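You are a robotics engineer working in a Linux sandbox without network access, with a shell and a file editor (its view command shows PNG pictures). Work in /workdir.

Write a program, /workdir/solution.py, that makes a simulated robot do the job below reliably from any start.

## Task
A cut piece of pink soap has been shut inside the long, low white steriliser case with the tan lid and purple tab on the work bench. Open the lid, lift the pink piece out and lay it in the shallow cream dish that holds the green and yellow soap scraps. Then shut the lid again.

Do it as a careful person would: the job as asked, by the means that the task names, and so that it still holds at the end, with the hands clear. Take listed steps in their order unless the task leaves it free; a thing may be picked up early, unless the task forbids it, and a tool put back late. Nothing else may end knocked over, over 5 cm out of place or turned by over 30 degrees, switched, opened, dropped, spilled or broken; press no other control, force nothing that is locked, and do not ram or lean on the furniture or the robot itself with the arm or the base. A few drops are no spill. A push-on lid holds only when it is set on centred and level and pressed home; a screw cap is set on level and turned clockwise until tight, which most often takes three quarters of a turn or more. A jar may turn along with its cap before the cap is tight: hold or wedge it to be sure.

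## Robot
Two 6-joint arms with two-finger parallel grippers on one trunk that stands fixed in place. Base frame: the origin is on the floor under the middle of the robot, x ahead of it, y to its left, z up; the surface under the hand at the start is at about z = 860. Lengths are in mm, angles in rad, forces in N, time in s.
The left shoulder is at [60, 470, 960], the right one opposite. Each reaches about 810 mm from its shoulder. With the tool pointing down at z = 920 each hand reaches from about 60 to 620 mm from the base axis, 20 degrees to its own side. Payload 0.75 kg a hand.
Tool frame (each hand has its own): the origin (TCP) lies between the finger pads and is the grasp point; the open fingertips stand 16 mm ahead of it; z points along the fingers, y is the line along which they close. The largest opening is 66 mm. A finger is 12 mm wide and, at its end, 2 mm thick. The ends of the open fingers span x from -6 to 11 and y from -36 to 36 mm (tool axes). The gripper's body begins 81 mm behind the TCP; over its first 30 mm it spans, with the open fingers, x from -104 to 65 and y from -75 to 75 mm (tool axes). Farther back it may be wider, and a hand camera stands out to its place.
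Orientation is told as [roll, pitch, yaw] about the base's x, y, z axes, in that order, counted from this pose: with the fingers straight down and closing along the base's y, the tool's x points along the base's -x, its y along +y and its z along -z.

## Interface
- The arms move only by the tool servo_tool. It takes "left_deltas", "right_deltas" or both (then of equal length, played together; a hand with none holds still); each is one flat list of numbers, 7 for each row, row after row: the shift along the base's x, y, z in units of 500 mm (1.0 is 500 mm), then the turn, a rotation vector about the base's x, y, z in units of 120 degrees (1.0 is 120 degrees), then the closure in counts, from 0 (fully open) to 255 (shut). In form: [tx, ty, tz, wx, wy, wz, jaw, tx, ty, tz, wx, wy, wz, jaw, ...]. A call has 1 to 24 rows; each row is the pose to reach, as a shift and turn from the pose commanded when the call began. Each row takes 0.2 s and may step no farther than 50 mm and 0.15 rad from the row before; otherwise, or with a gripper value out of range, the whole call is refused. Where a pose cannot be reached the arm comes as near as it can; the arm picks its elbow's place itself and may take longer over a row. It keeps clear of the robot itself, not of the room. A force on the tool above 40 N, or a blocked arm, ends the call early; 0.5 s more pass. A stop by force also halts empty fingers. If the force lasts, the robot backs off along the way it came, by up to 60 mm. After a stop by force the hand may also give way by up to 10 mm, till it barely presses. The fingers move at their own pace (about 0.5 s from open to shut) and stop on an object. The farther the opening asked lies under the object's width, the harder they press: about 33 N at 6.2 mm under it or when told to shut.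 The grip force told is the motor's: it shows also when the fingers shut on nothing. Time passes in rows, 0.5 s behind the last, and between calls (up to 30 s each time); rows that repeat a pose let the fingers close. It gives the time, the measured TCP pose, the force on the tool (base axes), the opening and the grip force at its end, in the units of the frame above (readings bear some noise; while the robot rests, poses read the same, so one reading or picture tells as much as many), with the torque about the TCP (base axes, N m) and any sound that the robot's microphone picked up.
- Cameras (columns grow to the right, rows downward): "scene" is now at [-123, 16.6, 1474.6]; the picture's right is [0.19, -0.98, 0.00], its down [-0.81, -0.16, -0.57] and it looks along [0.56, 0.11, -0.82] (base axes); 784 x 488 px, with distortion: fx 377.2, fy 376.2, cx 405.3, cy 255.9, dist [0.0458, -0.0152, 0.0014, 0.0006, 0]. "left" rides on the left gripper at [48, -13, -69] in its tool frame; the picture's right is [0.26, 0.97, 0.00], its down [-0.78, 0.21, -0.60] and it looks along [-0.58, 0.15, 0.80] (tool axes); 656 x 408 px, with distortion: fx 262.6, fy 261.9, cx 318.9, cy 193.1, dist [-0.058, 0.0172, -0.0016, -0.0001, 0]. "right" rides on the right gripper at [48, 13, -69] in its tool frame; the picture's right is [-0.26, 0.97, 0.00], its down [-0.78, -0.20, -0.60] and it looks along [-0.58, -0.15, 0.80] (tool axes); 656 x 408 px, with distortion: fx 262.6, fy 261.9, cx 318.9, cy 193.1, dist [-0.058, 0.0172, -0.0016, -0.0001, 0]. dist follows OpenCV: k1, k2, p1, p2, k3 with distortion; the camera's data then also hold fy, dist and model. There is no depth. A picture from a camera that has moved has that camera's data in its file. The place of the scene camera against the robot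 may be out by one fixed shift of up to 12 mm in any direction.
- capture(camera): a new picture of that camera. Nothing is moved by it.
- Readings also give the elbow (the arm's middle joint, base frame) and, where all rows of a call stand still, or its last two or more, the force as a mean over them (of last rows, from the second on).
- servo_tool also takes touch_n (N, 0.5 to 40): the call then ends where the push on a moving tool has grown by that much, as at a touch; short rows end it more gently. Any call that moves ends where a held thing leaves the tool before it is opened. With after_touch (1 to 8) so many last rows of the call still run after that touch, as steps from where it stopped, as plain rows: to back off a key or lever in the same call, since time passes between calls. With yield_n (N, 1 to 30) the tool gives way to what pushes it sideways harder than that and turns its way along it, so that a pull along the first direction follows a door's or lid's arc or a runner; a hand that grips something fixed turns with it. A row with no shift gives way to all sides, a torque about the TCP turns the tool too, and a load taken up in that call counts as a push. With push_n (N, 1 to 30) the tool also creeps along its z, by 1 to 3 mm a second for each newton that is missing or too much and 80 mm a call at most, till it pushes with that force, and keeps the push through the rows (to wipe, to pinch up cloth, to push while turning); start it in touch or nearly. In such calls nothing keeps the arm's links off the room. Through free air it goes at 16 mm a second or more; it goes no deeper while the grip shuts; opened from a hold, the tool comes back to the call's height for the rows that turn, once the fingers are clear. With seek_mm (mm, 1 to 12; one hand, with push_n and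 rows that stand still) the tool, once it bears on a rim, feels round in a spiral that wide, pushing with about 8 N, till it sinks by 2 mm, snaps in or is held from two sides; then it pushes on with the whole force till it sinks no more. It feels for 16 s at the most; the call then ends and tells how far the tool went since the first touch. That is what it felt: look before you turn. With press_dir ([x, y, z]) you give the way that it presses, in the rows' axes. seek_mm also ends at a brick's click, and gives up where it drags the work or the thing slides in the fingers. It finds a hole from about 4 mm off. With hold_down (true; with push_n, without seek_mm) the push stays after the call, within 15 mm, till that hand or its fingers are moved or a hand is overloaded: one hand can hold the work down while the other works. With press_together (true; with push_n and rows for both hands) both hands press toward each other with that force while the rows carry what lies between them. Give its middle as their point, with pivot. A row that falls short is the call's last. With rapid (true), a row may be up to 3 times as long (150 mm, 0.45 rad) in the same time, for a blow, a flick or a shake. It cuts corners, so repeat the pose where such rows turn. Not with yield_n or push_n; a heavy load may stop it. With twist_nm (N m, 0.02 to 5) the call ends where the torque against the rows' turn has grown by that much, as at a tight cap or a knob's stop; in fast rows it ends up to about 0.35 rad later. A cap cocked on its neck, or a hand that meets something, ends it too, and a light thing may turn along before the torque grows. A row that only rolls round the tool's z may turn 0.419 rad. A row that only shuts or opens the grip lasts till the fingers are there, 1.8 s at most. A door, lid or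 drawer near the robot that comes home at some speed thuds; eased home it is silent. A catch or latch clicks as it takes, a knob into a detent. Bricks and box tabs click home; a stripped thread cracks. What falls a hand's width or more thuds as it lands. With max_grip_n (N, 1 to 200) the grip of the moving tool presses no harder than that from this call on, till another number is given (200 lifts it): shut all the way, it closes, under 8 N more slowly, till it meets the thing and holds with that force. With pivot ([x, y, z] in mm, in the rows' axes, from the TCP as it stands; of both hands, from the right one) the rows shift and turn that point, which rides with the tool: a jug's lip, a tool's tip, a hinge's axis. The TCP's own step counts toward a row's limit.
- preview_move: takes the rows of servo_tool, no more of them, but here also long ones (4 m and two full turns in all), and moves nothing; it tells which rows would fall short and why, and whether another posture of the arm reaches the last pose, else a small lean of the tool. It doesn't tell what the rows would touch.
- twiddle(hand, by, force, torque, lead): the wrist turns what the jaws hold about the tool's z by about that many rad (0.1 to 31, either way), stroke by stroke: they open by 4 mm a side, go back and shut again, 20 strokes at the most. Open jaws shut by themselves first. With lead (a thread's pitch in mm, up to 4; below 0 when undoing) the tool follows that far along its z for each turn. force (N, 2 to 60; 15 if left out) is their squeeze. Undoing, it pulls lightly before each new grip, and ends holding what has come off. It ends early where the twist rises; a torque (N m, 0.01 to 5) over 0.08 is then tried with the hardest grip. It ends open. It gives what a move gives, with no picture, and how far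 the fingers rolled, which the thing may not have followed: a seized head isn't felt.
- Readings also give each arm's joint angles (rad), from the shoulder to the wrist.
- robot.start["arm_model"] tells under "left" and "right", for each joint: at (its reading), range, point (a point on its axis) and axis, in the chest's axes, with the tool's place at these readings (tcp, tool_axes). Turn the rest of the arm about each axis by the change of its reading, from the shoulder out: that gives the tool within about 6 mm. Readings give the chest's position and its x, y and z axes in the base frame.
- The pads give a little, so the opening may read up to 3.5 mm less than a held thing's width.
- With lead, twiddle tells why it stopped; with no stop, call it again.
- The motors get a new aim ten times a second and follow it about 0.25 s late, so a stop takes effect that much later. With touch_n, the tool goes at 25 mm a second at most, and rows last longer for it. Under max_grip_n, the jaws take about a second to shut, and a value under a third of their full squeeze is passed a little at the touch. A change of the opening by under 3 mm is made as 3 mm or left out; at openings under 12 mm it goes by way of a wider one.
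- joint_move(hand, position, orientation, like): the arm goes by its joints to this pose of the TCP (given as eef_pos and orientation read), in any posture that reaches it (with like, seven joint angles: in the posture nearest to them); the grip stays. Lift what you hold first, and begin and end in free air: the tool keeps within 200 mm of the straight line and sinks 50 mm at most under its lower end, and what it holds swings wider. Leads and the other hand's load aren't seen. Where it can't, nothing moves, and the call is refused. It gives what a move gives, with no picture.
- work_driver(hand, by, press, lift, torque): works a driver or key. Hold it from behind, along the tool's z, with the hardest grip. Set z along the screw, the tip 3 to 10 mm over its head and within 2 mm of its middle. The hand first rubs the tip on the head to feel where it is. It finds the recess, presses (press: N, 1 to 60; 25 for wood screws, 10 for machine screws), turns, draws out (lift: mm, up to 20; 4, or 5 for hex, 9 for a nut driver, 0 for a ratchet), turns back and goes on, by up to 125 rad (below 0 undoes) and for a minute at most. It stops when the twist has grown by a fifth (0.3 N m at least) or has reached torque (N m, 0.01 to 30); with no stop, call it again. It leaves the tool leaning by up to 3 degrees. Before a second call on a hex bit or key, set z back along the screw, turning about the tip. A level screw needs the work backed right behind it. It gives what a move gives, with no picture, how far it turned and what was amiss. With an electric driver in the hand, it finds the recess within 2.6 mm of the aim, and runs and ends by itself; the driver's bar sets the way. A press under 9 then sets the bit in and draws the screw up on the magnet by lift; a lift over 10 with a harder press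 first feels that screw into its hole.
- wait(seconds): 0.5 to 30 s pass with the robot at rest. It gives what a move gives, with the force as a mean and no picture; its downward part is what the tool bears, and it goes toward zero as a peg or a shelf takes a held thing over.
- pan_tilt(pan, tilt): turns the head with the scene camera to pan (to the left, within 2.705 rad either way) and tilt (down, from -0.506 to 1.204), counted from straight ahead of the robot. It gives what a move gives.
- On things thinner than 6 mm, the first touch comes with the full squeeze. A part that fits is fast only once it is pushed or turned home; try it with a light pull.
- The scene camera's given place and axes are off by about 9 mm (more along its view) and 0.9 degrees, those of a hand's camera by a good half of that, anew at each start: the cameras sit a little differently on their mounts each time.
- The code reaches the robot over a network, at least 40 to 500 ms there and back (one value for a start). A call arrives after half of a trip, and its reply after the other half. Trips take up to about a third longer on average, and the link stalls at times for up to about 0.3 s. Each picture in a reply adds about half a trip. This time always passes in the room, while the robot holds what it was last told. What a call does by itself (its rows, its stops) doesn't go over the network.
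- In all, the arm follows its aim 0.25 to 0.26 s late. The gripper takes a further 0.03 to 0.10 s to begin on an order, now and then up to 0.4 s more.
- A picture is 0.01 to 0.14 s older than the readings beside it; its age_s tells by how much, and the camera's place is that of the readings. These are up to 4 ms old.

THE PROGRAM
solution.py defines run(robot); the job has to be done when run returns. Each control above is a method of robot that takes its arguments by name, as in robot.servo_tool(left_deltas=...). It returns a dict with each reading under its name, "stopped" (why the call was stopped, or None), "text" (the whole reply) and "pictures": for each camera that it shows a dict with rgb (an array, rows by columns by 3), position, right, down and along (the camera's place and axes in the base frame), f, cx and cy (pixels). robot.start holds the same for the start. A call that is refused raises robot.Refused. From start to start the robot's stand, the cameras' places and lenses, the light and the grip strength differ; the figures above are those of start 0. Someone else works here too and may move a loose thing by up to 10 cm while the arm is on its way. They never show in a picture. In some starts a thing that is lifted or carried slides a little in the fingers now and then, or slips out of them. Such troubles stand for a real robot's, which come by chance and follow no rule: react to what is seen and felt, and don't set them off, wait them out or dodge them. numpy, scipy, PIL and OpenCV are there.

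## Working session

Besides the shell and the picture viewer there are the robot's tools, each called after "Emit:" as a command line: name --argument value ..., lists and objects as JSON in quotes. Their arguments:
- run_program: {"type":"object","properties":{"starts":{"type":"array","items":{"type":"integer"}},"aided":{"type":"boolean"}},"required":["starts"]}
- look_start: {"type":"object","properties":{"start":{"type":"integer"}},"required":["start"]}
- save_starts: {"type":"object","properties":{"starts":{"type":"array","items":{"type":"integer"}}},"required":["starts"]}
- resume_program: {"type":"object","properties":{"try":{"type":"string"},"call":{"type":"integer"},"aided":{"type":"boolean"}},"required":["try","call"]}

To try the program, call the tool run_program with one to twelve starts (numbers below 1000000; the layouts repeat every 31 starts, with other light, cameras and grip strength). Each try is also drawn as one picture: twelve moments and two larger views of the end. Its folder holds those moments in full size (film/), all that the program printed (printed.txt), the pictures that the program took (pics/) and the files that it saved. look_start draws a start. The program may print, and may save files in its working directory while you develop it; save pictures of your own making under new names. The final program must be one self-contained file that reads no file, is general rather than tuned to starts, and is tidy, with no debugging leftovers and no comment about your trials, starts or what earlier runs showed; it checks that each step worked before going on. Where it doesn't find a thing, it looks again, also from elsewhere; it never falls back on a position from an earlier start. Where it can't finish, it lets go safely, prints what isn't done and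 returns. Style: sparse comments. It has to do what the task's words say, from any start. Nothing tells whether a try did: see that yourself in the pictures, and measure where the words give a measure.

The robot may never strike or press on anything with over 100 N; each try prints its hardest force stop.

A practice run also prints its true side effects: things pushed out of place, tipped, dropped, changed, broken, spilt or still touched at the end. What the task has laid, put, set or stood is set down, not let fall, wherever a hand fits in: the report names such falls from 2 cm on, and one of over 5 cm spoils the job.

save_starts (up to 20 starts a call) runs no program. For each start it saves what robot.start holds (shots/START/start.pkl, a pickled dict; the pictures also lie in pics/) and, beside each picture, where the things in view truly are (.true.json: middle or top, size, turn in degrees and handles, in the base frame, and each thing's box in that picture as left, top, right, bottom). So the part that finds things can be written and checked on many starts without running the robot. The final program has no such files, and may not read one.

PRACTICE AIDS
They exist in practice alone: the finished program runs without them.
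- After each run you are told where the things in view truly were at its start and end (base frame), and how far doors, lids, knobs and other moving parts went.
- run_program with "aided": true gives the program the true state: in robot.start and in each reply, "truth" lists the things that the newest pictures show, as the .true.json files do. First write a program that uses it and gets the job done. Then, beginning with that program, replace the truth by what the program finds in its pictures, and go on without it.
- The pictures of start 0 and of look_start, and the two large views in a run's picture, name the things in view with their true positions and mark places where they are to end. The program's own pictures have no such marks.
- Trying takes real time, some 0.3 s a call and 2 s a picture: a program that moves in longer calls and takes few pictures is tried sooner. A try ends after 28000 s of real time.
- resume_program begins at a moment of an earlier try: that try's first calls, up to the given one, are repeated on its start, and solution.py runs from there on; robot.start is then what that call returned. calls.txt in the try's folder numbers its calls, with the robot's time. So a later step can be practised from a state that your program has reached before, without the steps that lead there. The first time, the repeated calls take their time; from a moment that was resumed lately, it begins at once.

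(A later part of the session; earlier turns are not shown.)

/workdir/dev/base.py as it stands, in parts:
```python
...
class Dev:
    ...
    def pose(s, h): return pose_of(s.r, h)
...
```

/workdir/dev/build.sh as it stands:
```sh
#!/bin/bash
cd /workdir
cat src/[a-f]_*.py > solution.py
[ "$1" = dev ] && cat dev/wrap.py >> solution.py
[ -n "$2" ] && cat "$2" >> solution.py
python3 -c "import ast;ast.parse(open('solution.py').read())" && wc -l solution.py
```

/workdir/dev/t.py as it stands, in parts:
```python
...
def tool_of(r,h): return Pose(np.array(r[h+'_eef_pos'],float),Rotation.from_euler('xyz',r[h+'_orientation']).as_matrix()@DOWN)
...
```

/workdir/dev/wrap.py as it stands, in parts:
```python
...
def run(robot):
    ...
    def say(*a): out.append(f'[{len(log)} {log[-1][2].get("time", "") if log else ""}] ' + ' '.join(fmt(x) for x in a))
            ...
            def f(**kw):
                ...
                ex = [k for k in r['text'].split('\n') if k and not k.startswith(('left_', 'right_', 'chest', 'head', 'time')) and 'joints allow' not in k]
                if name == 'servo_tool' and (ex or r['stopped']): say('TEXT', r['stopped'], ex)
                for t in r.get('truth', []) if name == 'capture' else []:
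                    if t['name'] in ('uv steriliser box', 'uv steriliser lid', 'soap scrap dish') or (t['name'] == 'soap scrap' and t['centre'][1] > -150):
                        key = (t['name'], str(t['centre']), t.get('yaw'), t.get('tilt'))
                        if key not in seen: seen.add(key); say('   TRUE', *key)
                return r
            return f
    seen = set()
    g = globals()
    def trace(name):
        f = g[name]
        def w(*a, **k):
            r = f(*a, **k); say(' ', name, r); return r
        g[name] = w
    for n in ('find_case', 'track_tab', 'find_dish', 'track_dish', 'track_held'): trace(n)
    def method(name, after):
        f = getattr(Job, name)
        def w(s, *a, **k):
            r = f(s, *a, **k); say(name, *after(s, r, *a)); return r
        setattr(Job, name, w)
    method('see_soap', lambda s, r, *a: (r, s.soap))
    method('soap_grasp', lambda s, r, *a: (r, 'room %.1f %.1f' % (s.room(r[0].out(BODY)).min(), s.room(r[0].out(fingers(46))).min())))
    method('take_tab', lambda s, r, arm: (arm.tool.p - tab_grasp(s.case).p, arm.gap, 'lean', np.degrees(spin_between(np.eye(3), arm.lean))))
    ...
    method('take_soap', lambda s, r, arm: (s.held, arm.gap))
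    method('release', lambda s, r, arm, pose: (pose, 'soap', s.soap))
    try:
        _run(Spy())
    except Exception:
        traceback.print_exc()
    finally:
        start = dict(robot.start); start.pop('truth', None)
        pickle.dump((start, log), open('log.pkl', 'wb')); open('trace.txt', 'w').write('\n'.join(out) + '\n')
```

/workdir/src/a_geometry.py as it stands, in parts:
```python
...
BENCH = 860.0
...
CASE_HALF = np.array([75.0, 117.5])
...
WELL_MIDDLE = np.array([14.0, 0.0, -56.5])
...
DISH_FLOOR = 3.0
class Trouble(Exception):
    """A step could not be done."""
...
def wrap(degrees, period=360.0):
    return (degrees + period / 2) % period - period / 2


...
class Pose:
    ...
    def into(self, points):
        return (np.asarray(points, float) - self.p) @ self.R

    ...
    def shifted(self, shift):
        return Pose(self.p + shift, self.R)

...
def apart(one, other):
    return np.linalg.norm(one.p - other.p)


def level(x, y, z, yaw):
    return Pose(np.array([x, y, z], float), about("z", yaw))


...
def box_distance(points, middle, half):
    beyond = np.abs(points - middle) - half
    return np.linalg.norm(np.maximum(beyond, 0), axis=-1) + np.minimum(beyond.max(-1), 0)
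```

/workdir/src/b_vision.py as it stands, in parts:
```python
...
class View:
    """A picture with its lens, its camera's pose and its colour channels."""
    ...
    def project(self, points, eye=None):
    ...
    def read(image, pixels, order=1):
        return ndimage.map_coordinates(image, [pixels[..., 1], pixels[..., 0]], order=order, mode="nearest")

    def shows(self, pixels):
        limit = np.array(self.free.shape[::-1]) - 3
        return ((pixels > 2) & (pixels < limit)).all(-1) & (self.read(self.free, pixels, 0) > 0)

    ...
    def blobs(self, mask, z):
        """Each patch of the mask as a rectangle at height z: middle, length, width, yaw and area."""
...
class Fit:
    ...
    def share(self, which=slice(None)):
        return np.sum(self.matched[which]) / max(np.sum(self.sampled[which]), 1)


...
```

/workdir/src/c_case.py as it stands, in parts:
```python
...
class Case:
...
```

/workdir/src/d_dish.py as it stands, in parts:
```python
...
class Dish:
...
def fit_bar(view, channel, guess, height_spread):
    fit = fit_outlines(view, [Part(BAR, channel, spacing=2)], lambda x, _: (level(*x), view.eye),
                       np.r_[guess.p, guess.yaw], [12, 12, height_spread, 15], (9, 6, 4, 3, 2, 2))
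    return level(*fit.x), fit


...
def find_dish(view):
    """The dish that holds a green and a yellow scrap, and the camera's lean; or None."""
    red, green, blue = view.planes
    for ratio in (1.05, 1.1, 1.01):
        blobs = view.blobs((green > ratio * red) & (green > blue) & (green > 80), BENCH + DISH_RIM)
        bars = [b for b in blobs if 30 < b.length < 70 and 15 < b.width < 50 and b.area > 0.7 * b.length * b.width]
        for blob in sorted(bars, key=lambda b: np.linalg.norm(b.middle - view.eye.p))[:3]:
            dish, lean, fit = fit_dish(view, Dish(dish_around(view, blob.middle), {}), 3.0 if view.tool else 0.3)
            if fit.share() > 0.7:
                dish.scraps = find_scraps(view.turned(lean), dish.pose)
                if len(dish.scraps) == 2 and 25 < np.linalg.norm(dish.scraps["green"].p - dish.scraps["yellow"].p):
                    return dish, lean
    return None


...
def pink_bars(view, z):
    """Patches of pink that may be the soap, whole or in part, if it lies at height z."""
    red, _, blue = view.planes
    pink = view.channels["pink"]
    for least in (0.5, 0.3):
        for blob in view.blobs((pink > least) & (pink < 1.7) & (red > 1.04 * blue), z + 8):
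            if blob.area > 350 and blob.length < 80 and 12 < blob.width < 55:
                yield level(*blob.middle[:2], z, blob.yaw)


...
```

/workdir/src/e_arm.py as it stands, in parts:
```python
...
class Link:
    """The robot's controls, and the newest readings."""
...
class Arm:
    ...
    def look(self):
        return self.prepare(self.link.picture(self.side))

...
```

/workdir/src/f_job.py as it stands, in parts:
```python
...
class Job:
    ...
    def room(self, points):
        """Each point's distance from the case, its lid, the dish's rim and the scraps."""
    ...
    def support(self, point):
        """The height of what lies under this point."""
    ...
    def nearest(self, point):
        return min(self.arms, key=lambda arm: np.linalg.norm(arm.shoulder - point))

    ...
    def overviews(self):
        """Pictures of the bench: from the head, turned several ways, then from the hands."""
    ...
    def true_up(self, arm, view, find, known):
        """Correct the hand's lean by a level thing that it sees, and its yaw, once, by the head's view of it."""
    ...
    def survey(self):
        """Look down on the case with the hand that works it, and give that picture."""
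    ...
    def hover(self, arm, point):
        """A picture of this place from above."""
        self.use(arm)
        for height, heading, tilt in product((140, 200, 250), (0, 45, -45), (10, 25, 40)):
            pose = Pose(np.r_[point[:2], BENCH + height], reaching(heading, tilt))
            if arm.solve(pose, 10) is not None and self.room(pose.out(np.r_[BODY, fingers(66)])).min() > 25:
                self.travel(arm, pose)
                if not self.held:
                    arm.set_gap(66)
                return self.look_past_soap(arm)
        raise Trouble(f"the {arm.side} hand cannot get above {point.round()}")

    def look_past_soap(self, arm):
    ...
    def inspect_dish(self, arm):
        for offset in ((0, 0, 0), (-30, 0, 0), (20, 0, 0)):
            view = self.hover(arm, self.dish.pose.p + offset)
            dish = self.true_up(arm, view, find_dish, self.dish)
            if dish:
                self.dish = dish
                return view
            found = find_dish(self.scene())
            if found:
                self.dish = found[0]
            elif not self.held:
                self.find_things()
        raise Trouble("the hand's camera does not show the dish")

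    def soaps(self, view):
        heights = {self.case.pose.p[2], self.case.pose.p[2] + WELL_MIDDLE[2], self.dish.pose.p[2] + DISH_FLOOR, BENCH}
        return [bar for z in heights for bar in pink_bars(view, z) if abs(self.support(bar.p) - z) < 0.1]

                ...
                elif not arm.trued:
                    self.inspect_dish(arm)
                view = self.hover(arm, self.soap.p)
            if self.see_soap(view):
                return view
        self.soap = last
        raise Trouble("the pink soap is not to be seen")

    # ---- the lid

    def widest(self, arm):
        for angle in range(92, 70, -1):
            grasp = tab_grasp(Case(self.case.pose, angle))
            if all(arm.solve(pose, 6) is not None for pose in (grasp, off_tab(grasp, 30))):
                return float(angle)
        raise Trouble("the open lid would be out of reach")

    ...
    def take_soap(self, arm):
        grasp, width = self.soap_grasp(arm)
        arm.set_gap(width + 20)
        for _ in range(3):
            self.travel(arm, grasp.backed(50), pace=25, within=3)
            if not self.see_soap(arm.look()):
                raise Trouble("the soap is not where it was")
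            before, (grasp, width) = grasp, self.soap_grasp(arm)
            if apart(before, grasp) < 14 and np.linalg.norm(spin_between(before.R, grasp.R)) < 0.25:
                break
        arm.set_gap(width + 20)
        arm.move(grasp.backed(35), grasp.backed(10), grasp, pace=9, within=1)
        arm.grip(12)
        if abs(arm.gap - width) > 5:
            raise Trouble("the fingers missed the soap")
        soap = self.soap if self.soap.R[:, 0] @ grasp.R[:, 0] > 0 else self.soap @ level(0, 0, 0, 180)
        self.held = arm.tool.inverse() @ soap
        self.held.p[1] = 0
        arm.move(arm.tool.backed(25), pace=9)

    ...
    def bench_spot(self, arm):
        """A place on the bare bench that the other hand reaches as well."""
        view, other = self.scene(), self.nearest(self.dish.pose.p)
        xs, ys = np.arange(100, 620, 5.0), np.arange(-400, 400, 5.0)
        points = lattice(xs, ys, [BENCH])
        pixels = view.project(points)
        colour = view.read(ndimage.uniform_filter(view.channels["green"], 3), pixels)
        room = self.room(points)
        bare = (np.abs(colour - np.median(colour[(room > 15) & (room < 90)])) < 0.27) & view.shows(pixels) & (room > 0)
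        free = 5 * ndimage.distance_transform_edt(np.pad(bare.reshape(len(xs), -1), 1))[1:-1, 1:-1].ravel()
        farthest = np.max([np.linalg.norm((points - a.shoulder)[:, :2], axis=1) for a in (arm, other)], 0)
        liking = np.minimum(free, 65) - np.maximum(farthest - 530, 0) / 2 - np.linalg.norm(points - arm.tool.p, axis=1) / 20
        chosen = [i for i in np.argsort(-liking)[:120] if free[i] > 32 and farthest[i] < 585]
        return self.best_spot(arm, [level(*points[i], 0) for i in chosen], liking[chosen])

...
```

View /workdir/view/z.png

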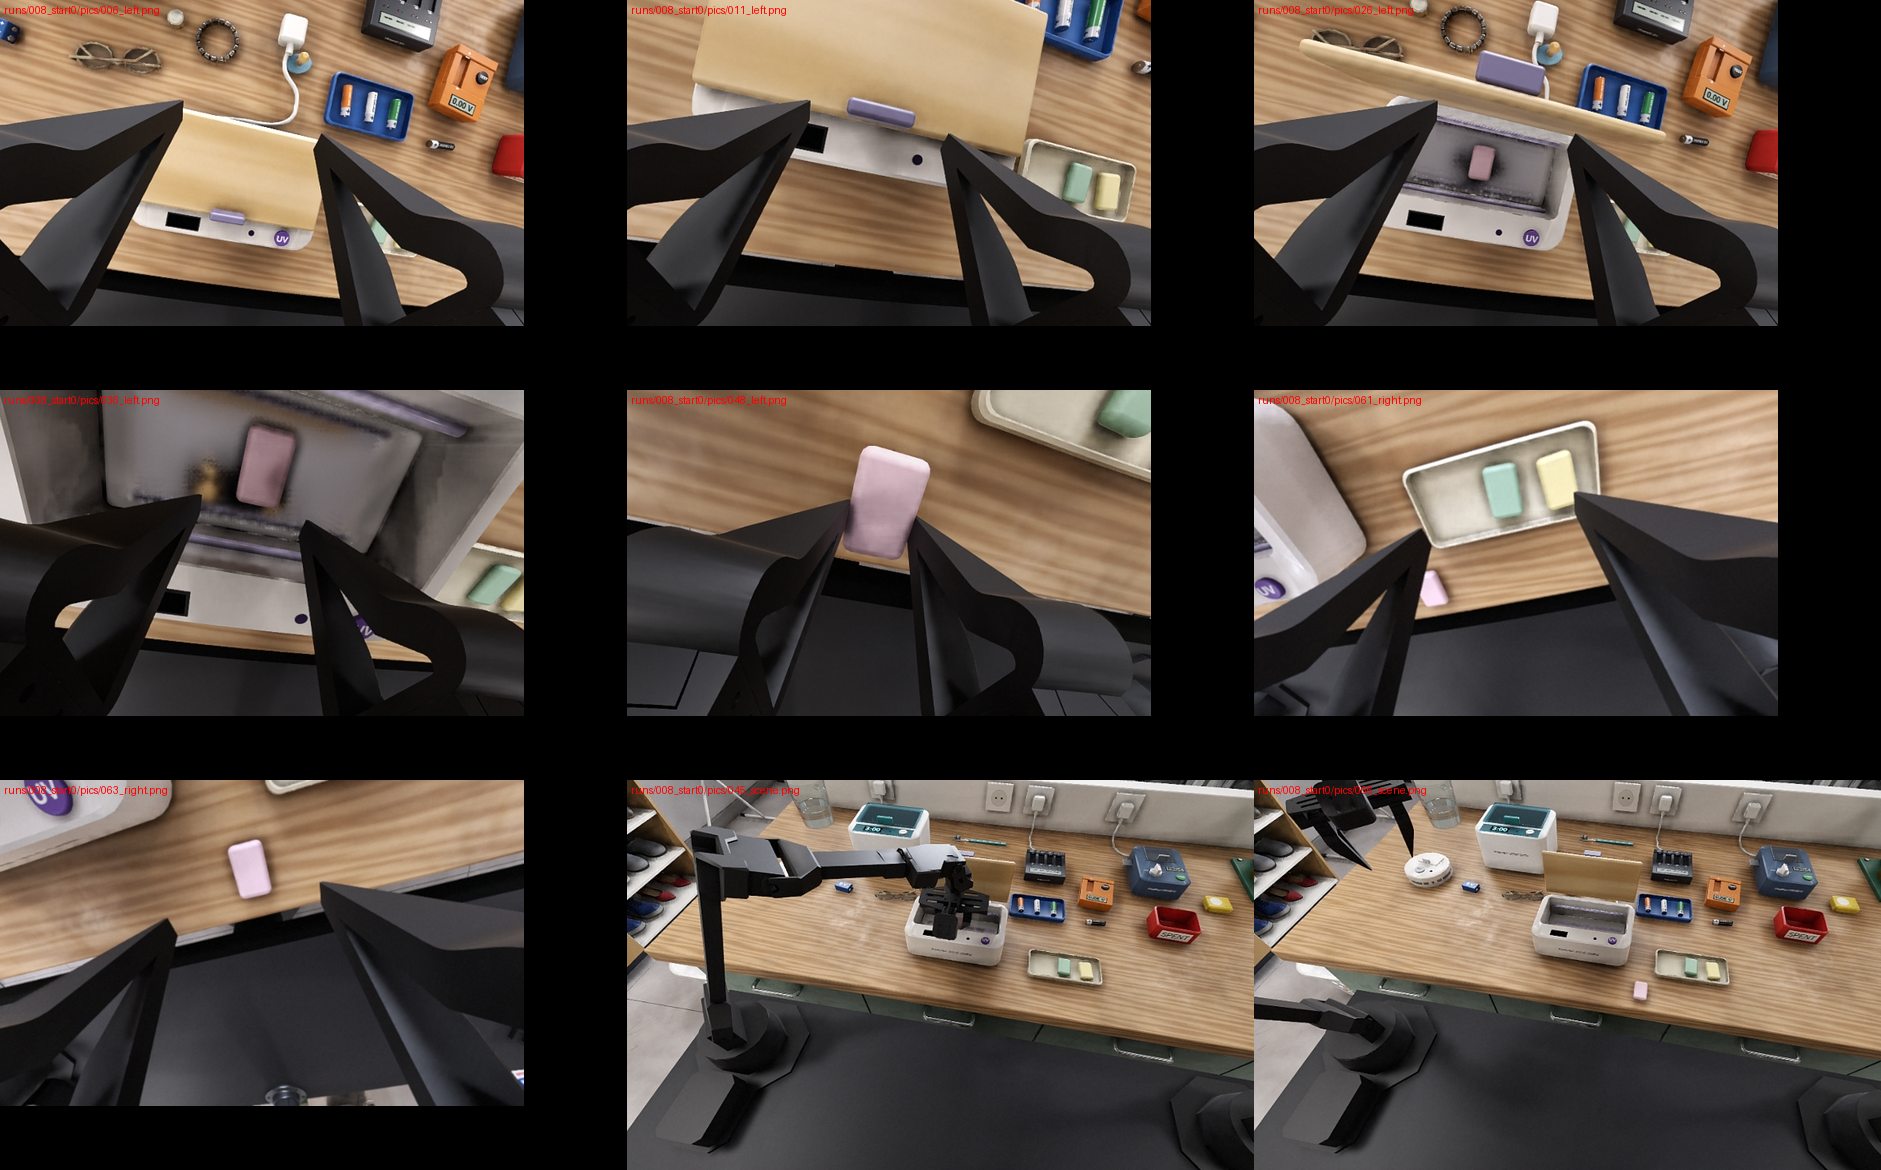

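```bash
cd /workdir; python3 - <<'E'
s=open('src/d_dish.py').read()
s=s.replace('''    for least in (0.5, 0.3):
        for blob in view.blobs((pink > least) & (pink < 1.7) & (red > 1.04 * blue), z + 8):
            if blob.area > 350 and blob.length < 80 and 12 < blob.width < 55:
''','''    rosy = (pink < 1.5) & (red > 0.94 * blue) & (blue > 0.85 * green)
    for least in (0.55, 0.4, 0.27, 0.16, 0.06):
        for blob in view.blobs((pink > least) & rosy, z + 8):
            if blob.area > max(450, 0.6 * blob.length * blob.width) and blob.length < 75 and 14 < blob.width < 50:
''').replace("    red, _, blue = view.planes\n    pink","    red, green, blue = view.planes\n    pink")
open('src/d_dish.py','w').write(s)
s=open('src/f_job.py').read()
a=s.index("    def soaps(self"); b=s.index("    # ---- the lid")
s=s[:a]+'''    def soaps(self, view, near, radius):
        """Pink patches around a place, each once, at the height of what they would lie on."""
        found = []
        for z in {self.case.pose.p[2], self.case.pose.p[2] + WELL_MIDDLE[2], self.dish.pose.p[2] + DISH_FLOOR, BENCH}:
            for bar in pink_bars(view, z):
                fresh = all(apart(bar, other) > 5 for other in found)
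                if fresh and self.support(bar.p) == z and apart(bar, near) < radius:
                    found.append(bar)
        return sorted(found, key=lambda bar: apart(bar, near))

    def see_soap(self, view, near):
        fits = [fit_bar(view, "pink", bar, 3.0) for bar in self.soaps(view, near, 160)]
        fits = [(bar, fit) for bar, fit in fits if fit.share() > 0.6 and abs(bar.p[2] - self.support(bar.p)) < 16]
        if fits:
            self.soap = max(fits, key=lambda f: f[1].share())[0]
        return bool(fits)

    def soap_places(self):
        yield self.soap
        yield from self.soaps(next(self.overviews()), self.soap, 250)[:2]
        yield self.case.pose @ level(*WELL_MIDDLE, 0)
        for shift in ((-70, 0, 0), (0, -90, 0), (0, 90, 0), (70, 0, 0)):
            yield self.soap.shifted(shift)

    def find_soap(self):
        for place in self.soap_places():
            if box_distance(self.case.pose.into(place.p)[:2], 0, CASE_HALF) < 0:
                view = self.survey()
            else:
                arm = self.nearest(self.dish.pose.p)
                if np.linalg.norm((place.p - arm.shoulder)[:2]) > 590:
                    arm = self.nearest(place.p)
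                elif not arm.trued:
                    self.inspect_dish(arm)
                view = self.hover(arm, place.p)
            if view and self.see_soap(view, place):
                return view
        raise Trouble("the pink soap is not to be seen")

'''+s[b:]
s=s.replace("if not self.see_soap(arm.look()):","if not self.see_soap(arm.look(), self.soap):")
s=s.replace('''        raise Trouble(f"the {arm.side} hand cannot get above {point.round()}")
''','''        return None
''').replace('"""A picture of this place from above."""','"""A picture of this place from above, or None if it is out of reach."""')
s=s.replace("dish = self.true_up(arm, view, find_dish, self.dish)","dish = view and self.true_up(arm, view, find_dish, self.dish)")
a=s.index("        pixels = view.project(points)\n        colour"); b=s.index("        free = 5 *")
s=s[:a]+'''        room = self.room(points)
        bare = room > 0
        for depth in (0, 30):  # the second level takes off the bench top's front face
            pixels = view.project(points - [0, 0, depth])
            colour = view.read(ndimage.uniform_filter(view.channels["green"], 3), pixels)
            bare &= view.shows(pixels) & (np.abs(colour - np.median(colour[(room > 15) & (room < 90)])) < 0.27)
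'''+s[b:]
open('src/f_job.py','w').write(s)
s=open('dev/wrap.py').read()
s=s.replace('''            r = f(*a, **k); say(' ', name, r); return r
''','''            e = enc(a); r = f(*a, **k); say(' ', name, r); vis.append((name, e, enc(r))); return r
''').replace('''    seen = set()
''','''    seen = set(); vis = []
    def enc(x):
        if isinstance(x, View): return ('View', x.index, enc(x.eye), enc(x.tool), cv2.imencode('.png', x.free)[1])
        if isinstance(x, Pose): return ('Pose', x.p.copy(), x.R.copy())
        if isinstance(x, Case): return ('Case', enc(x.pose), x.lid)
        if isinstance(x, Dish): return ('Dish', enc(x.pose), {k: enc(v) for k, v in x.scraps.items()})
        if isinstance(x, Fit): return ('Fit', x.x, x.matched, x.sampled)
        if isinstance(x, tuple): return ('tuple',) + tuple(enc(y) for y in x)
        return x
    picture = Link.picture
    def pic(s, camera):
        v = picture(s, camera); v.index = len(log) - 1; return v
    Link.picture = pic
''').replace("'track_held'): trace(n)","'track_held', 'fit_bar'): trace(n)").replace("pickle.dump((start, log)","pickle.dump((start, log, vis)")
s=s.replace("e = enc(a); r = f(*a, **k); say(' ', name, r); vis.append((name, e, enc(r))); return r","e = enc(a); r = f(*a, **k)\n            if name != 'fit_bar' or a[1] == 'pink': say(' ', name, r); vis.append((name, e, enc(r)))\n            return r")
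s=s.replace("            r = f(s, *a, **k); say(name, *after(s, r, *a)); return r","            if name == 'see_soap': vis.append((name, enc((a[0], a[1], s.case, s.dish)), None))\n            r = f(s, *a, **k); say(name, *after(s, r, *a)); return r")
open('dev/wrap.py','w').write(s)
E
cat >> dev/t.py <<'E'
def load(run):
    start,log,vis=pickle.load(open(f'/workdir/runs/{run}/log.pkl','rb'))
    def dec(x):
        if not isinstance(x,tuple): return x
        k=x[0]
        if k=='View':
            (cam,p),=log[x[1]][2]['pictures'].items(); v=View({**p,'rgb':cv2.imdecode(p['rgb'],-1)}); v.eye=dec(x[2]); v.tool=dec(x[3]); v.free=cv2.imdecode(x[4],-1); v.index=x[1]; v.cam=cam; return v
        if k=='Pose': return Pose(x[1],x[2])
        if k=='Case': return Case(dec(x[1]),x[2])
        if k=='Dish': return Dish(dec(x[1]),{a:dec(b) for a,b in x[2].items()})
        if k=='Fit': return Fit(*x[1:])
        return tuple(dec(y) for y in x[1:])
    return log,vis,dec
E
dev/build.sh dev
```

```text
1284 solution.py
```

Emit:
run_program --starts '[0,1,2]' --aided true

```text
start 0: the program ran to its end; ended at 177 s after 85 calls; force stops 0; side effects: none; picture: runs/009_start0/film.png
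truly, at the start (base frame, mm): uv steriliser lid middle [430.0, 100.0, 939.0], turned to -0.0 degrees (shut 0.0, open 105.0); soap scrap dish middle [370.0, -170.0, 867.0], turned 90.0 degrees; uv steriliser start button middle [357.0, 25.0, 934.0], slid to -0.0 (shut 0.0, open 3.0); uv steriliser box middle [416.0, 100.0, 897.0], turned -90.0 degrees; soap scrap middle [370.0, -170.0, 868.0], turned -93.0 degrees; soap scrap middle [367.0, -220.0, 868.0], turned -85.0 degrees; uv steriliser box cord middle [530.0, 75.0, 877.0]; rechargeable battery middle [570.0, -55.0, 870.0], turned -174.0 degrees; rechargeable battery middle [570.0, -100.0, 870.0], turned -177.0 degrees; battery tray middle [570.0, -100.0, 868.0], turned -90.0 degrees; rechargeable battery middle [570.0, -145.0, 870.0], turned -180.0 degrees; battery middle [540.0, -255.0, 867.0], turned 95.0 degrees; reading glasses middle [550.0, 300.0, 868.0], turned 98.0 degrees; baby soother middle [610.0, 35.0, 878.0], turned 110.0 degrees
truly, at the end (base frame, mm): uv steriliser lid middle [423.0, 103.0, 939.0], turned to -0.0 degrees (shut 0.0, open 105.0); soap scrap middle [372.0, -121.0, 868.0], turned 90.0 degrees; soap scrap dish middle [371.0, -169.0, 867.0], turned 90.0 degrees; soap scrap middle [368.0, -219.0, 868.0], turned -85.0 degrees; spent battery box middle [550.0, -440.0, 882.0], turned -94.0 degrees; nine-volt battery middle [550.0, 460.0, 868.0], turned -100.0 degrees; soap scrap middle [371.0, -169.0, 868.0], turned -93.0 degrees; reading glasses middle [550.0, 300.0, 868.0], turned 98.0 degrees; smoke detector test button middle [559.0, 609.0, 896.0], slid to -0.0 (shut 0.0, open 3.0); battery middle [540.0, -255.0, 867.0], turned 95.0 degrees; uv steriliser box middle [409.0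, 104.0, 897.0], turned -92.0 degrees; smoke detector middle [588.0, 604.0, 878.0], turned -100.0 degrees; smoke detector battery flap middle [608.0, 600.0, 899.0], turned to -0.0 degrees (shut 0.0, open 110.0); ultrasonic cleaner start button middle [675.0, 302.0, 980.0], slid to -0.0 (shut 0.0, open 3.0); uv steriliser start button middle [348.0, 31.0, 934.0], slid to -0.0 (shut 0.0, open 3.0)
truly, parts that move: uv steriliser lid turns from 0 (shut) to 105 (open) degrees: -0 at the start, -0 to 89.3 on the way, -0 at the end; uv steriliser start button slides from 0 (shut) to 3 (open) mm: -0 at the start, -0 to -0 on the way, -0 at the end; smoke detector test button slides from 0 (shut) to 3 (open) mm: -0 at the start, -0 to -0 on the way, -0 at the end; smoke detector battery flap turns from 0 (shut) to 110 (open) degrees: -0 at the start, -0 to -0 on the way, -0 at the end; ultrasonic cleaner start button slides from 0 (shut) to 3 (open) mm: -0 at the start, -0 to -0 on the way, -0 at the end; bench inner right top drawer slides from 0 (shut) to 347 (open) mm: 0 at the start, 0 to 0 on the way, 0 at the end; bench inner left top drawer slides from 0 (shut) to 347 (open) mm: 0 at the start, 0 to 0 on the way, 0 at the end; battery test button slides from 0 (shut) to 3 (open) mm: -0 at the start, -0 to -0 on the way, -0 at the end

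start 1: the program ran to its end; ended at 295 s after 168 calls; force stops 0; side effects: uv box was pushed out of place; picture: runs/009_start1/film.png
truly, at the start (base frame, mm): uv steriliser lid middle [430.0, 50.0, 939.0], turned to -0.0 degrees (shut 0.0, open 105.0); soap scrap dish middle [370.0, -220.0, 867.0], turned 90.0 degrees; uv steriliser start button middle [357.0, -25.0, 934.0], slid to -0.0 (shut 0.0, open 3.0); uv steriliser box middle [416.0, 50.0, 897.0], turned -90.0 degrees; soap scrap middle [370.0, -220.0, 868.0], turned -93.0 degrees; soap scrap middle [367.0, -270.0, 868.0], turned -85.0 degrees; uv steriliser box cord middle [530.0, 25.0, 877.0]; rechargeable battery middle [570.0, -150.0, 870.0], turned -177.0 degrees; rechargeable battery middle [570.0, -105.0, 870.0], turned -174.0 degrees; reading glasses middle [550.0, 250.0, 868.0], turned 98.0 degrees; battery tray middle [570.0, -150.0, 868.0], turned -90.0 degrees; rechargeable battery middle [570.0, -195.0, 870.0], turned -180.0 degrees; battery middle [540.0, -305.0, 867.0], turned 95.0 degrees; link bracelet middle [610.0, 115.0, 865.0], turned 90.0 degrees
truly, at the end (base frame, mm): uv steriliser lid middle [427.0, 46.0, 998.0], turned to 83.9 degrees (shut 0.0, open 105.0); soap scrap middle [356.0, 46.0, 883.0], turned 90.0 degrees; soap scrap dish middle [370.0, -220.0, 867.0], turned 90.0 degrees; soap scrap middle [367.0, -270.0, 868.0], turned -85.0 degrees; soap scrap middle [370.0, -220.0, 868.0], turned -93.0 degrees; spent battery box middle [550.0, -490.0, 882.0], turned -94.0 degrees; nine-volt battery middle [550.0, 410.0, 868.0], turned -100.0 degrees; battery middle [540.0, -305.0, 867.0], turned 95.0 degrees; smoke detector test button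 middle [559.0, 559.0, 896.0], slid to -0.0 (shut 0.0, open 3.0); reading glasses middle [550.0, 250.0, 868.0], turned 98.0 degrees; smoke detector middle [588.0, 554.0, 878.0], turned -100.0 degrees; smoke detector battery flap middle [608.0, 550.0, 899.0], turned to -0.0 degrees (shut 0.0, open 110.0); uv steriliser start button middle [298.0, -29.0, 934.0], slid to -0.0 (shut 0.0, open 3.0); bench inner right top drawer middle [425.0, -440.0, 706.0], slid to 0.0 (shut 0.0, open 347.0)
truly, parts that move: uv steriliser lid turns from 0 (shut) to 105 (open) degrees: -0 at the start, -0 to 83.9 on the way, 83.9 at the end; uv steriliser start button slides from 0 (shut) to 3 (open) mm: -0 at the start, -0 to -0 on the way, -0 at the end; smoke detector test button slides from 0 (shut) to 3 (open) mm: -0 at the start, -0 to -0 on the way, -0 at the end; smoke detector battery flap turns from 0 (shut) to 110 (open) degrees: -0 at the start, -0 to -0 on the way, -0 at the end; bench inner right top drawer slides from 0 (shut) to 347 (open) mm: 0 at the start, 0 to 0 on the way, 0 at the end; ultrasonic cleaner start button slides from 0 (shut) to 3 (open) mm: -0 at the start, -0 to -0 on the way, -0 at the end; bench inner left top drawer slides from 0 (shut) to 347 (open) mm: 0 at the start, 0 to 0 on the way, 0 at the end
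While trying to lay the pink soap in the dish: there is no bare place where both hands reach
While trying to lay the pink soap in the dish: there is no bare place where both hands reach
While trying to lay the pink soap in the dish: there is no bare place where both hands reach
While trying to lay the pink soap in the dish: there is no bare place where both hands reach
While trying to lay the pink soap in the dish: there is no bare place where both hands reach
While trying to lay the pink soap in the dish: the soap is not where it was
While trying to lay the pink soap in the dish: the soap is not where it was
While trying to lay the pink soap in the dish: the soap is not where it was
While trying to lay the pink soap in the dish: the soap is not where it was
While trying to lay the pink soap in the dish: the soap is not where it was
Giving up: could not lay the pink soap in the dish. Not done: lay the pink soap in the dish; shut the lid.

start 2: the program ran to its end; ended at 284 s after 171 calls; force stops 0; side effects: none; picture: runs/009_start2/film.png
truly, at the start (base frame, mm): uv steriliser lid middle [480.0, 100.0, 939.0], turned to -0.0 degrees (shut 0.0, open 105.0); soap scrap dish middle [420.0, -170.0, 867.0], turned 90.0 degrees; uv steriliser start button middle [407.0, 25.0, 934.0], slid to -0.0 (shut 0.0, open 3.0); uv steriliser box middle [466.0, 100.0, 897.0], turned -90.0 degrees; soap scrap middle [420.0, -170.0, 868.0], turned -93.0 degrees; soap scrap middle [417.0, -220.0, 868.0], turned -85.0 degrees; uv steriliser box cord middle [580.0, 75.0, 877.0]; rechargeable battery middle [620.0, -100.0, 870.0], turned -177.0 degrees; rechargeable battery middle [620.0, -55.0, 870.0], turned -174.0 degrees; rechargeable battery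 middle [620.0, -145.0, 870.0], turned -180.0 degrees; battery tray middle [620.0, -100.0, 868.0], turned -90.0 degrees
truly, at the end (base frame, mm): uv steriliser lid middle [515.0, 103.0, 998.0], turned to 93.3 degrees (shut 0.0, open 105.0); soap scrap middle [429.0, 102.0, 883.0], turned 93.0 degrees; soap scrap dish middle [420.0, -170.0, 867.0], turned 90.0 degrees; soap scrap middle [417.0, -220.0, 868.0], turned -85.0 degrees; soap scrap middle [420.0, -170.0, 868.0], turned -93.0 degrees; spent battery box middle [600.0, -440.0, 882.0], turned -94.0 degrees; nine-volt battery middle [600.0, 460.0, 868.0], turned -100.0 degrees; uv steriliser box middle [436.0, 97.0, 897.0], turned -86.0 degrees; reading glasses middle [600.0, 300.0, 868.0], turned 98.0 degrees; battery middle [590.0, -255.0, 867.0], turned 95.0 degrees
truly, parts that move: uv steriliser lid turns from 0 (shut) to 105 (open) degrees: -0 at the start, -0 to 93.4 on the way, 93.3 at the end; uv steriliser start button slides from 0 (shut) to 3 (open) mm: -0 at the start, -0 to -0 on the way, -0 at the end; smoke detector test button slides from 0 (shut) to 3 (open) mm: -0 at the start, -0 to -0 on the way, -0 at the end; ultrasonic cleaner start button slides from 0 (shut) to 3 (open) mm: -0 at the start, -0 to -0 on the way, -0 at the end; bench inner left top drawer slides from 0 (shut) to 347 (open) mm: 0 at the start, 0 to 0 on the way, 0 at the end
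While trying to lay the pink soap in the dish: there is no bare place where both hands reach
While trying to lay the pink soap in the dish: the soap is not where it was
While trying to lay the pink soap in the dish: the soap is not where it was
While trying to lay the pink soap in the dish: the soap is not where it was
While trying to lay the pink soap in the dish: the soap is not where it was
While trying to lay the pink soap in the dish: there is no bare place where both hands reach
While trying to lay the pink soap in the dish: there is no bare place where both hands reach
While trying to lay the pink soap in the dish: there is no bare place where both hands reach
While trying to lay the pink soap in the dish: the soap is not where it was
While trying to lay the pink soap in the dish: there is no bare place where both hands reach
Giving up: could not lay the pink soap in the dish. Not done: lay the pink soap in the dish; shut the lid.
```

```bash
cd /workdir; for s in 0 1 2; do echo == $s; grep -v "fit_bar" runs/009_start$s/trace.txt | cut -c1-200 | sed 's/uv steriliser //; s/ t0.0//g' | if [ $s = 0 ]; then tail -n +24; else head -36; fi; done
```

```text
== 0
[35 ]    TRUE soap scrap [286.0, -44.0, 896.0] 90.0 1
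[35 ]   track_held [ 8.9  0.  20.2] y-0.1 t8.6
[41 85.0] release [272.9 -45.  876.2] y-0.1 t11.9 soap [283.5 -46.7 862.3] y-0.4 t3.0
[45 ]    TRUE soap scrap [284.0, -47.0, 865.0] 89.0 0
[45 ]   find_dish Dish([ 374.2 -168.7  857.4] y90.0) [ 0.1 -2.1  0. ]
[45 ]   find_dish Dish([ 374.7 -168.7  857.4] y90.8) [ 0.  -0.2  0. ]
[47 ] see_soap True [288.9 -46.4 864.9] y179.3
[47 ] soap_grasp [282.1 -46.3 881.7] y-0.7 t12.0 30.0 room 21.9 41.5
[50 ] see_soap True [286.4 -46.4 863.3] y179.7
[50 ] soap_grasp [279.6 -46.4 880.1] y-0.3 t12.0 30.0 room 21.8 43.7
[56 116.1] take_soap [ 3.6  0.  18.9] y0.2 t12.0 29.4
[58 ]    TRUE soap scrap [374.0, -122.0, 905.0] 90.0 1
[58 ]   track_held [ 1.4  0.  21.5] y0.3 t7.6
[58 ]   track_dish Dish([ 372.1 -169.8  856.7] y90.7)
[64 130.8] release [ 367.4 -121.8  880.8] y1.0 t7.6 soap [ 372.3 -121.2  862.1] y0.7 t0.3
[67 ]    TRUE soap scrap [372.0, -121.0, 868.0] 90.0 0
[67 ]    TRUE soap scrap dish [371.0, -169.0, 867.0] 90.0 0
[67 ] see_soap True [ 377.4 -119.9  864.1] y1.0
[67 ]   track_dish Dish([ 376.4 -168.1  857. ] y90.9)
[70 ]   find_case Case([416.6 105.4 931.5] y0.0 lid 87.1) [0.1 0.3 0. ]
[70 ]   find_case Case([416.5 105.5 931.6] y0.0 lid 87.2) [0.1 0.  0. ]
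[73 ]   track_tab Case([415.5 102.5 930.1] y-1.5 lid 88.1)
[78 157.0] take_tab [ 1.  -1.5 -0.3] 39.6 lean [ 1.2 -0.6 -0. ]
[80 165.5] TEXT None ['heard: thud']
[82 169.5] swing_lid Case([415.5 102.5 930.1] y-1.5 lid 0.0)
[84 ]    TRUE lid [423.0, 103.0, 939.0] None None
[84 ]    TRUE box [409.0, 104.0, 897.0] -92.0 0
[84 ]   find_case Case([411.  108.2 929.7] y-1.4 lid -0.5) [-0.1 -0.3  0. ]
[84 ]   find_case Case([411.4 108.4 929.4] y-1.3 lid -0.4) [ 0.1 -0.2  0. ]
== 1
[3 ]    TRUE lid [430.0, 50.0, 939.0] None None
[3 ]    TRUE soap scrap dish [370.0, -220.0, 867.0] 90.0 0
[3 ]   find_case Case([421.7  52.9 942.5] y0.1 lid 1.2) [-0.1  0.3  0. ]
[3 ]   find_dish Dish([ 380.2 -224.2  861.3] y91.5) [0.  0.1 0. ]
[5 ]    TRUE box [416.0, 50.0, 897.0] -90.0 0
[5 ]   find_case Case([413.5  51.6 931.6] y-1.7 lid -1.8) [ 1.2 -0.2  0. ]
[5 ]   find_case Case([413.7  51.1 931.3] y-0.0 lid -1.8) [ 0.2 -0.1  0. ]
[8 ]   track_tab Case([411.2  49.2 932.2] y0.3 lid 0.0)
[13 29.9] take_tab [-0.7  0.5  0.7] 40.0 lean [ 1.2 -0.2  1.6]
[17 41.3] swing_lid Case([411.2  49.2 932.2] y0.3 lid 81.0)
[19 ]    TRUE lid [481.0, 50.0, 998.0] None None
[19 ]    TRUE soap scrap [430.0, 50.0, 883.0] 90.0 0
[19 ]   find_case Case([414.1  52.7 932. ] y-0.0 lid 79.9) [ 0.6 -0.4  0. ]
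[19 ]   find_case Case([414.4  53.2 931.4] y0.1 lid 80.0) [ 0.2 -0.2  0. ]
[21 ]   find_case Case([413.9  52.9 931.3] y0.0 lid 80.2) [-0.  0.  0.]
[21 ]   find_case Case([413.9  52.8 931.3] y0.0 lid 80.2) [-0. -0.  0.]
[21 ] see_soap True [429.   54.1 877.6] y177.9
[21 ] soap_grasp [414.8  54.6 894.2] y-2.1 t18.0 30.0 room 20.1 4.0
[27 ] see_soap True [426.2  49.5 880.4] y179.5
[27 ] soap_grasp [412.   49.7 896.9] y-0.5 t18.0 30.0 room 23.5 6.7
[33 68.4] take_soap [ 4.1  0.  19.8] y0.4 t18.2 29.2
[34 ]    TRUE lid [461.0, 54.0, 997.0] None None
[34 ]    TRUE soap scrap [412.0, 52.0, 888.0] 90.0 2
[34 ]    TRUE box [400.0, 51.0, 897.0] -87.0 0
[40 ]    TRUE lid [464.0, 49.0, 998.0] None None
[40 ]    TRUE soap scrap [409.0, 47.0, 883.0] 88.0 0
[40 ]    TRUE box [396.0, 48.0, 897.0] -90.0 0
[40 ]   find_case Case([391.5  47.8 926.5] y-0.3 lid 85.2) [-0.2  0.2  0. ]
[40 ]   find_case Case([391.5  47.8 927.4] y-0.4 lid 85.0) [-0.1  0.1  0. ]
[40 ] see_soap True [406.   50.9 873.1] y-1.5
[40 ] soap_grasp [387.2  51.4 889.9] y-1.5 t12.0 30.0 room 21.9 7.3
[46 ] see_soap True [405.1  45.9 878.8] y177.8
[46 ] soap_grasp [396.9  46.3 895.3] y-2.2 t18.0 30.0 room 18.7 9.0
[52 99.2] take_soap [ 3.2  0.  20.4] y0.1 t18.2 29.2
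[53 ]    TRUE lid [454.0, 45.0, 997.0] None None
[53 ]    TRUE soap scrap [393.0, 45.0, 896.0] 87.0 2
== 2
[3 ]    TRUE lid [480.0, 100.0, 939.0] None None
[3 ]    TRUE soap scrap dish [420.0, -170.0, 867.0] 90.0 0
[3 ]    TRUE box [466.0, 100.0, 897.0] -90.0 0
[3 ]   find_case Case([479.2 115.3 939.6] y1.3 lid 0.7) [-0.3  0.2  0. ]
[3 ]   find_dish Dish([ 434.5 -158.   863.8] y89.8) [0.1 0.2 0. ]
[5 ]   find_case Case([462.7 102.2 930.1] y3.4 lid -2.7) [ 3.9 -1.3  0. ]
[5 ]   find_case Case([464.9 106.3 928.1] y1.9 lid -2.0) [ 0.7 -1.   0. ]
[9 ]   track_tab Case([465.7 113.6 928.8] y3.5 lid 0.0)
[14 29.2] take_tab [-0.1  0.1  0.2] 40.0 lean [ 3.9 -1.3 -1.9]
[18 40.2] swing_lid Case([465.7 113.6 928.8] y3.5 lid 83.0)
[20 ]    TRUE lid [532.0, 101.0, 998.0] None None
[20 ]    TRUE soap scrap [481.0, 101.0, 883.0] 90.0 0
[20 ]    TRUE box [467.0, 101.0, 897.0] -90.0 0
[20 ]   find_case Case([465.7 107.1 927. ] y2.2 lid 80.5) [ 0.8 -1.3  0. ]
[20 ]   find_case Case([465.8 106.5 922.8] y2.1 lid 81.7) [ 0.2 -0.4  0. ]
[22 ]   find_case Case([465.1 106.5 922.3] y2.1 lid 82.0) [ 0.3 -0.6  0. ]
[22 ]   find_case Case([465.2 106.6 921.7] y2.1 lid 82.6) [ 0.1 -0.1  0. ]
[22 ] see_soap False [479.7 107.  866.3] y2.1
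[26 ]   find_case Case([465.8 106.3 921.7] y2.3 lid 82.0) [ 0.  -0.3  0. ]
[26 ]   find_case Case([465.7 106.3 920.2] y2.4 lid 82.5) [ 0.1 -0.1  0. ]
[26 ] see_soap True [481.5 111.1 865.7] y-0.4
[26 ] soap_grasp [467.2 111.2 882.2] y-0.4 t18.0 30.0 room 20.9 3.1
[31 ] see_soap True [480.3 110.2 877.3] y3.7
[31 ] soap_grasp [470.5 109.6 893.4] y3.7 t25.0 30.0 room 23.0 9.3
[37 74.9] take_soap [-8.   0.  20.7] y-0.1 t25.8 29.2
[38 ]    TRUE lid [511.0, 106.0, 998.0] None None
[38 ]    TRUE soap scrap [458.0, 107.0, 884.0] 94.0 0
[38 ]    TRUE box [450.0, 100.0, 897.0] -84.0 0
[44 ]    TRUE lid [512.0, 103.0, 998.0] None None
[44 ]    TRUE soap scrap [447.0, 103.0, 883.0] 92.0 0
[44 ]    TRUE box [438.0, 97.0, 897.0] -86.0 0
[44 ]   find_case Case([439.4 102.7 929. ] y6.0 lid 88.0) [-0.1  0.3  0. ]
[44 ]   find_case Case([438.8 104.8 928.4] y7.0 lid 88.2) [-0.   0.1  0. ]
[44 ] see_soap True [448.1 111.7 874.4] y178.5
[44 ] soap_grasp [439.9 111.9 890.9] y-1.5 t18.0 30.0 room 19.4 3.6
[47 ] see_soap False [448.1 111.7 874.4] y178.5
```

```bash
cd /workdir; cat > dev/calls.py <<'E'
exec(open('dev/t.py').read())
log,vis,dec=load(sys.argv[1])
for i in range(int(sys.argv[2]),min(len(log),int(sys.argv[3]))):
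    n,kw,r=log[i]
    if n!='servo_tool': print(i,n,kw); continue
    h='left' if 'left_deltas' in kw else 'right'; d=np.reshape(kw[h+'_deltas'],(-1,7)); t=tool_of(r,h)
    print(i,r['time'],h[0],len(d),'cmd',d[-1,:3]*500,d[-1,3:6]*120,'jaw %d'%d[-1,6],'at',t.p,'tilt %.1f'%np.degrees(np.arctan2(t.R[0,2],-t.R[2,2])),'F',r[h+'_contact_force'],'gap',r[h+'_finger_gap'],'q',np.round(np.array(r[h+'_joint angles'])[[0,1,3,5]]*1000).astype(int),r['stopped'] or '')
E
python3 dev/calls.py 009_start1 21 36; python3 dev/calls.py 009_start2 30 40;  python3 dev/calls.py 009_start0 26 34; ls runs/009_start1/pics/*.png | head -14
```

```text
21 50.0 l 2 cmd [0. 0. 0.] [0. 0. 0.] jaw 61 at [ 448.9   53.8 1095.6] tilt 34.6 F [-3.2, 2.9, -9.4] gap 51.4 q [ 977  517  824 1415] 
22 52.7 l 9 cmd [ -49.2    2.1 -174.6] [ 2.4 18.3 -2.4] jaw 61 at [396.9  61.8 947.1] tilt 17.5 F [1.7, -2.7, 6.7] gap 51.4 q [ 963  478 1300 1150] 
23 53.9 l 2 cmd [ 1.6 -7.2 -5.5] [ 0.4  0.1 -0.6] jaw 61 at [398.3  56.6 937.2] tilt 17.3 F [-10.4, 17.9, -2.8] gap 51.4 q [ 967  511 1279 1152] 
24 55.1 l 2 cmd [ 3.1 -0.5 23.2] [-2.  -1.1 -0. ] jaw 61 at [401.6  55.8 943.7] tilt 17.3 F [-2.9, 2.6, -6.1] gap 51.4 q [ 960  511 1257 1164] 
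25 56.2 l 2 cmd [-3.1  0.4 -4.6] [0.4 0.  0. ] jaw 61 at [400.7  54.6 943.4] tilt 17.5 F [9.1, -11.0, 0.1] gap 51.4 q [ 965  510 1258 1161] 
26 capture {'camera': 'left'}
27 59.4 l 8 cmd [ 12.7  -1.5 -65.9] [1.8 1.3 2.2] jaw 61 at [414.7  52.6 902.1] tilt 18.4 F [1.1, -0.5, 10.6] gap 51.4 q [ 953  586 1272 1077] 
28 60.5 l 2 cmd [-3.7 -5.2 -2.5] [-0.2  0.9 -0.5] jaw 61 at [415.1  51.7 900.7] tilt 17.8 F [-5.7, 14.1, 8.8] gap 51.4 q [ 949  592 1269 1075] 
29 61.7 l 2 cmd [-3.2 -2.  -3.8] [0.  0.5 0.1] jaw 61 at [415.7  51.5 899.9] tilt 17.8 F [-3.9, 13.9, 11.1] gap 51.4 q [ 948  593 1265 1075] 
30 62.8 l 2 cmd [-3.8 -1.8 -3. ] [ 0.2  0.4 -0.1] jaw 61 at [415.7  51.3 899.8] tilt 17.8 F [2.1, 9.6, 12.8] gap 51.4 q [ 948  595 1264 1075] 
31 66.8 l 5 cmd [0 0 0] [0 0 0] jaw 255 at [416.1  51.2 897.9] tilt 17.6 F [5.6, 9.5, 12.9] gap 29.6 q [ 948  604 1255 1086] 
32 68.4 l 4 cmd [-6.1 -2.2 41.8] [-1.3 -1.  -0.1] jaw 255 at [399.3  49.6 901.5] tilt 15.6 F [4.6, 0.2, -7.7] gap 29.2 q [ 970  593 1253 1136] 
33 capture {'camera': 'scene'}
34 70.4 l 1 cmd [ -3.    4.1 -31.2] [2.  1.5 0.2] jaw 255 at [400.6  48.  898.7] tilt 16.1 F [10.3, -9.1, 9.7] gap 29.2 q [ 970  592 1267 1107] 
35 71.7 l 2 cmd [0. 0. 0.] [0. 0. 0.] jaw 61 at [401.7  49.9 897.6] tilt 16.1 F [9.9, -5.6, 9.7] gap 50.0 q [ 967  592 1271 1107] 
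30 capture {'camera': 'left'}
31 65.9 l 12 cmd [ 22.6  -0.4 -35.9] [ 0.4 -7.3  4.6] jaw 61 at [475.1 109.8 901.7] tilt 22.4 F [-9.4, 10.2, 7.0] gap 50.0 q [ 803  539 1372  939] 
32 66.9 l 2 cmd [-6.3  0.2 -9.7] [0.2 1.1 0.8] jaw 61 at [476.1 109.7 901.4] tilt 22.6 F [8.6, -5.4, 16.8] gap 49.7 q [ 803  541 1372  935] 
33 68.0 l 2 cmd [-5.8  0.1 -7.9] [0.1 1.1 0.7] jaw 61 at [476.6 109.5 901.5] tilt 23.0 F [14.3, -9.8, 23.7] gap 49.7 q [ 803  538 1381  922] 
34 69.0 l 2 cmd [-6.3  0.2 -8. ] [0.3 1.6 0.9] jaw 61 at [476.4 109.8 901.4] tilt 23.0 F [21.3, -13.2, 27.9] gap 49.3 q [ 803  538 1381  923] 
35 72.9 l 5 cmd [0 0 0] [0 0 0] jaw 255 at [478.  117.7 899.4] tilt 22.3 F [4.1, 10.0, 22.9] gap 29.5 q [ 791  536 1388  934] 
36 74.9 l 4 cmd [-12.6   0.2  38.7] [-1.1 -0.6  0.2] jaw 255 at [454.9 114.6 899.5] tilt 19.0 F [15.1, -8.4, 0.2] gap 29.2 q [ 817  515 1408  984] 
37 capture {'camera': 'scene'}
38 76.8 l 2 cmd [ -4.3   4.4 -35.2] [1.9 1.9 0.3] jaw 255 at [456.3 114.3 899.6] tilt 20.2 F [10.7, -2.4, 21.7] gap 29.2 q [ 817  506 1429  951] 
39 78.1 l 2 cmd [0. 0. 0.] [0. 0. 0.] jaw 61 at [456.3 115.1 898.4] tilt 20.2 F [13.4, -5.4, 21.1] gap 49.0 q [ 815  508 1429  951] 
26 capture {'camera': 'left'}
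27 62.4 l 8 cmd [ 10.4  -1.  -71.3] [2.  1.6 2.3] jaw 61 at [415.1 104.3 895.7] tilt 11.1 F [1.1, -2.6, 6.0] gap 49.7 q [ 853  511 1403 1091] 
28 63.7 l 2 cmd [ 3.7 -3.9  3.5] [-1.  -0.4 -0.1] jaw 61 at [416.7 103.6 894.9] tilt 11.0 F [-10.9, 11.7, 1.2] gap 49.7 q [ 848  515 1400 1086] 
29 64.9 l 2 cmd [-1.9 -0.8  0.9] [ 0.4 -0.1 -0.1] jaw 61 at [417.1 103.1 895.2] tilt 11.0 F [-11.2, 13.2, -0.9] gap 49.7 q [ 850  517 1395 1089] 
30 68.2 l 5 cmd [0 0 0] [0 0 0] jaw 255 at [417.2 102.6 895.2] tilt 11.0 F [-1.6, 2.1, 3.8] gap 29.4 q [ 850  518 1393 1089] 
31 69.8 l 4 cmd [-4.6 -2.5 41.9] [-1.6 -1.  -0.2] jaw 255 at [412.9 101.2 917.2] tilt 11.0 F [2.3, 0.0, -8.1] gap 29.4 q [ 859  490 1363 1150] 
32 capture {'camera': 'scene'}
33 75.2 l 18 cmd [-137.8 -142.4  -32.3] [1.7 0.7 1.8] jaw 255 at [272.7 -43.8 906.8] tilt 11.9 F [0.5, -4.2, 5.6] gap 29.4 q [1246  714 1007 1339] 
runs/009_start1/pics/000_left.png
runs/009_start1/pics/000_right.png
runs/009_start1/pics/000_scene.png
runs/009_start1/pics/004_scene.png
runs/009_start1/pics/006_left.png
runs/009_start1/pics/010_left.png
runs/009_start1/pics/024_left.png
runs/009_start1/pics/026_left.png
runs/009_start1/pics/034_left.png
runs/009_start1/pics/043_scene.png
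runs/009_start1/pics/050_left.png
runs/009_start1/pics/058_left.png
runs/009_start1/pics/067_scene.png
runs/009_start1/pics/074_left.png
```

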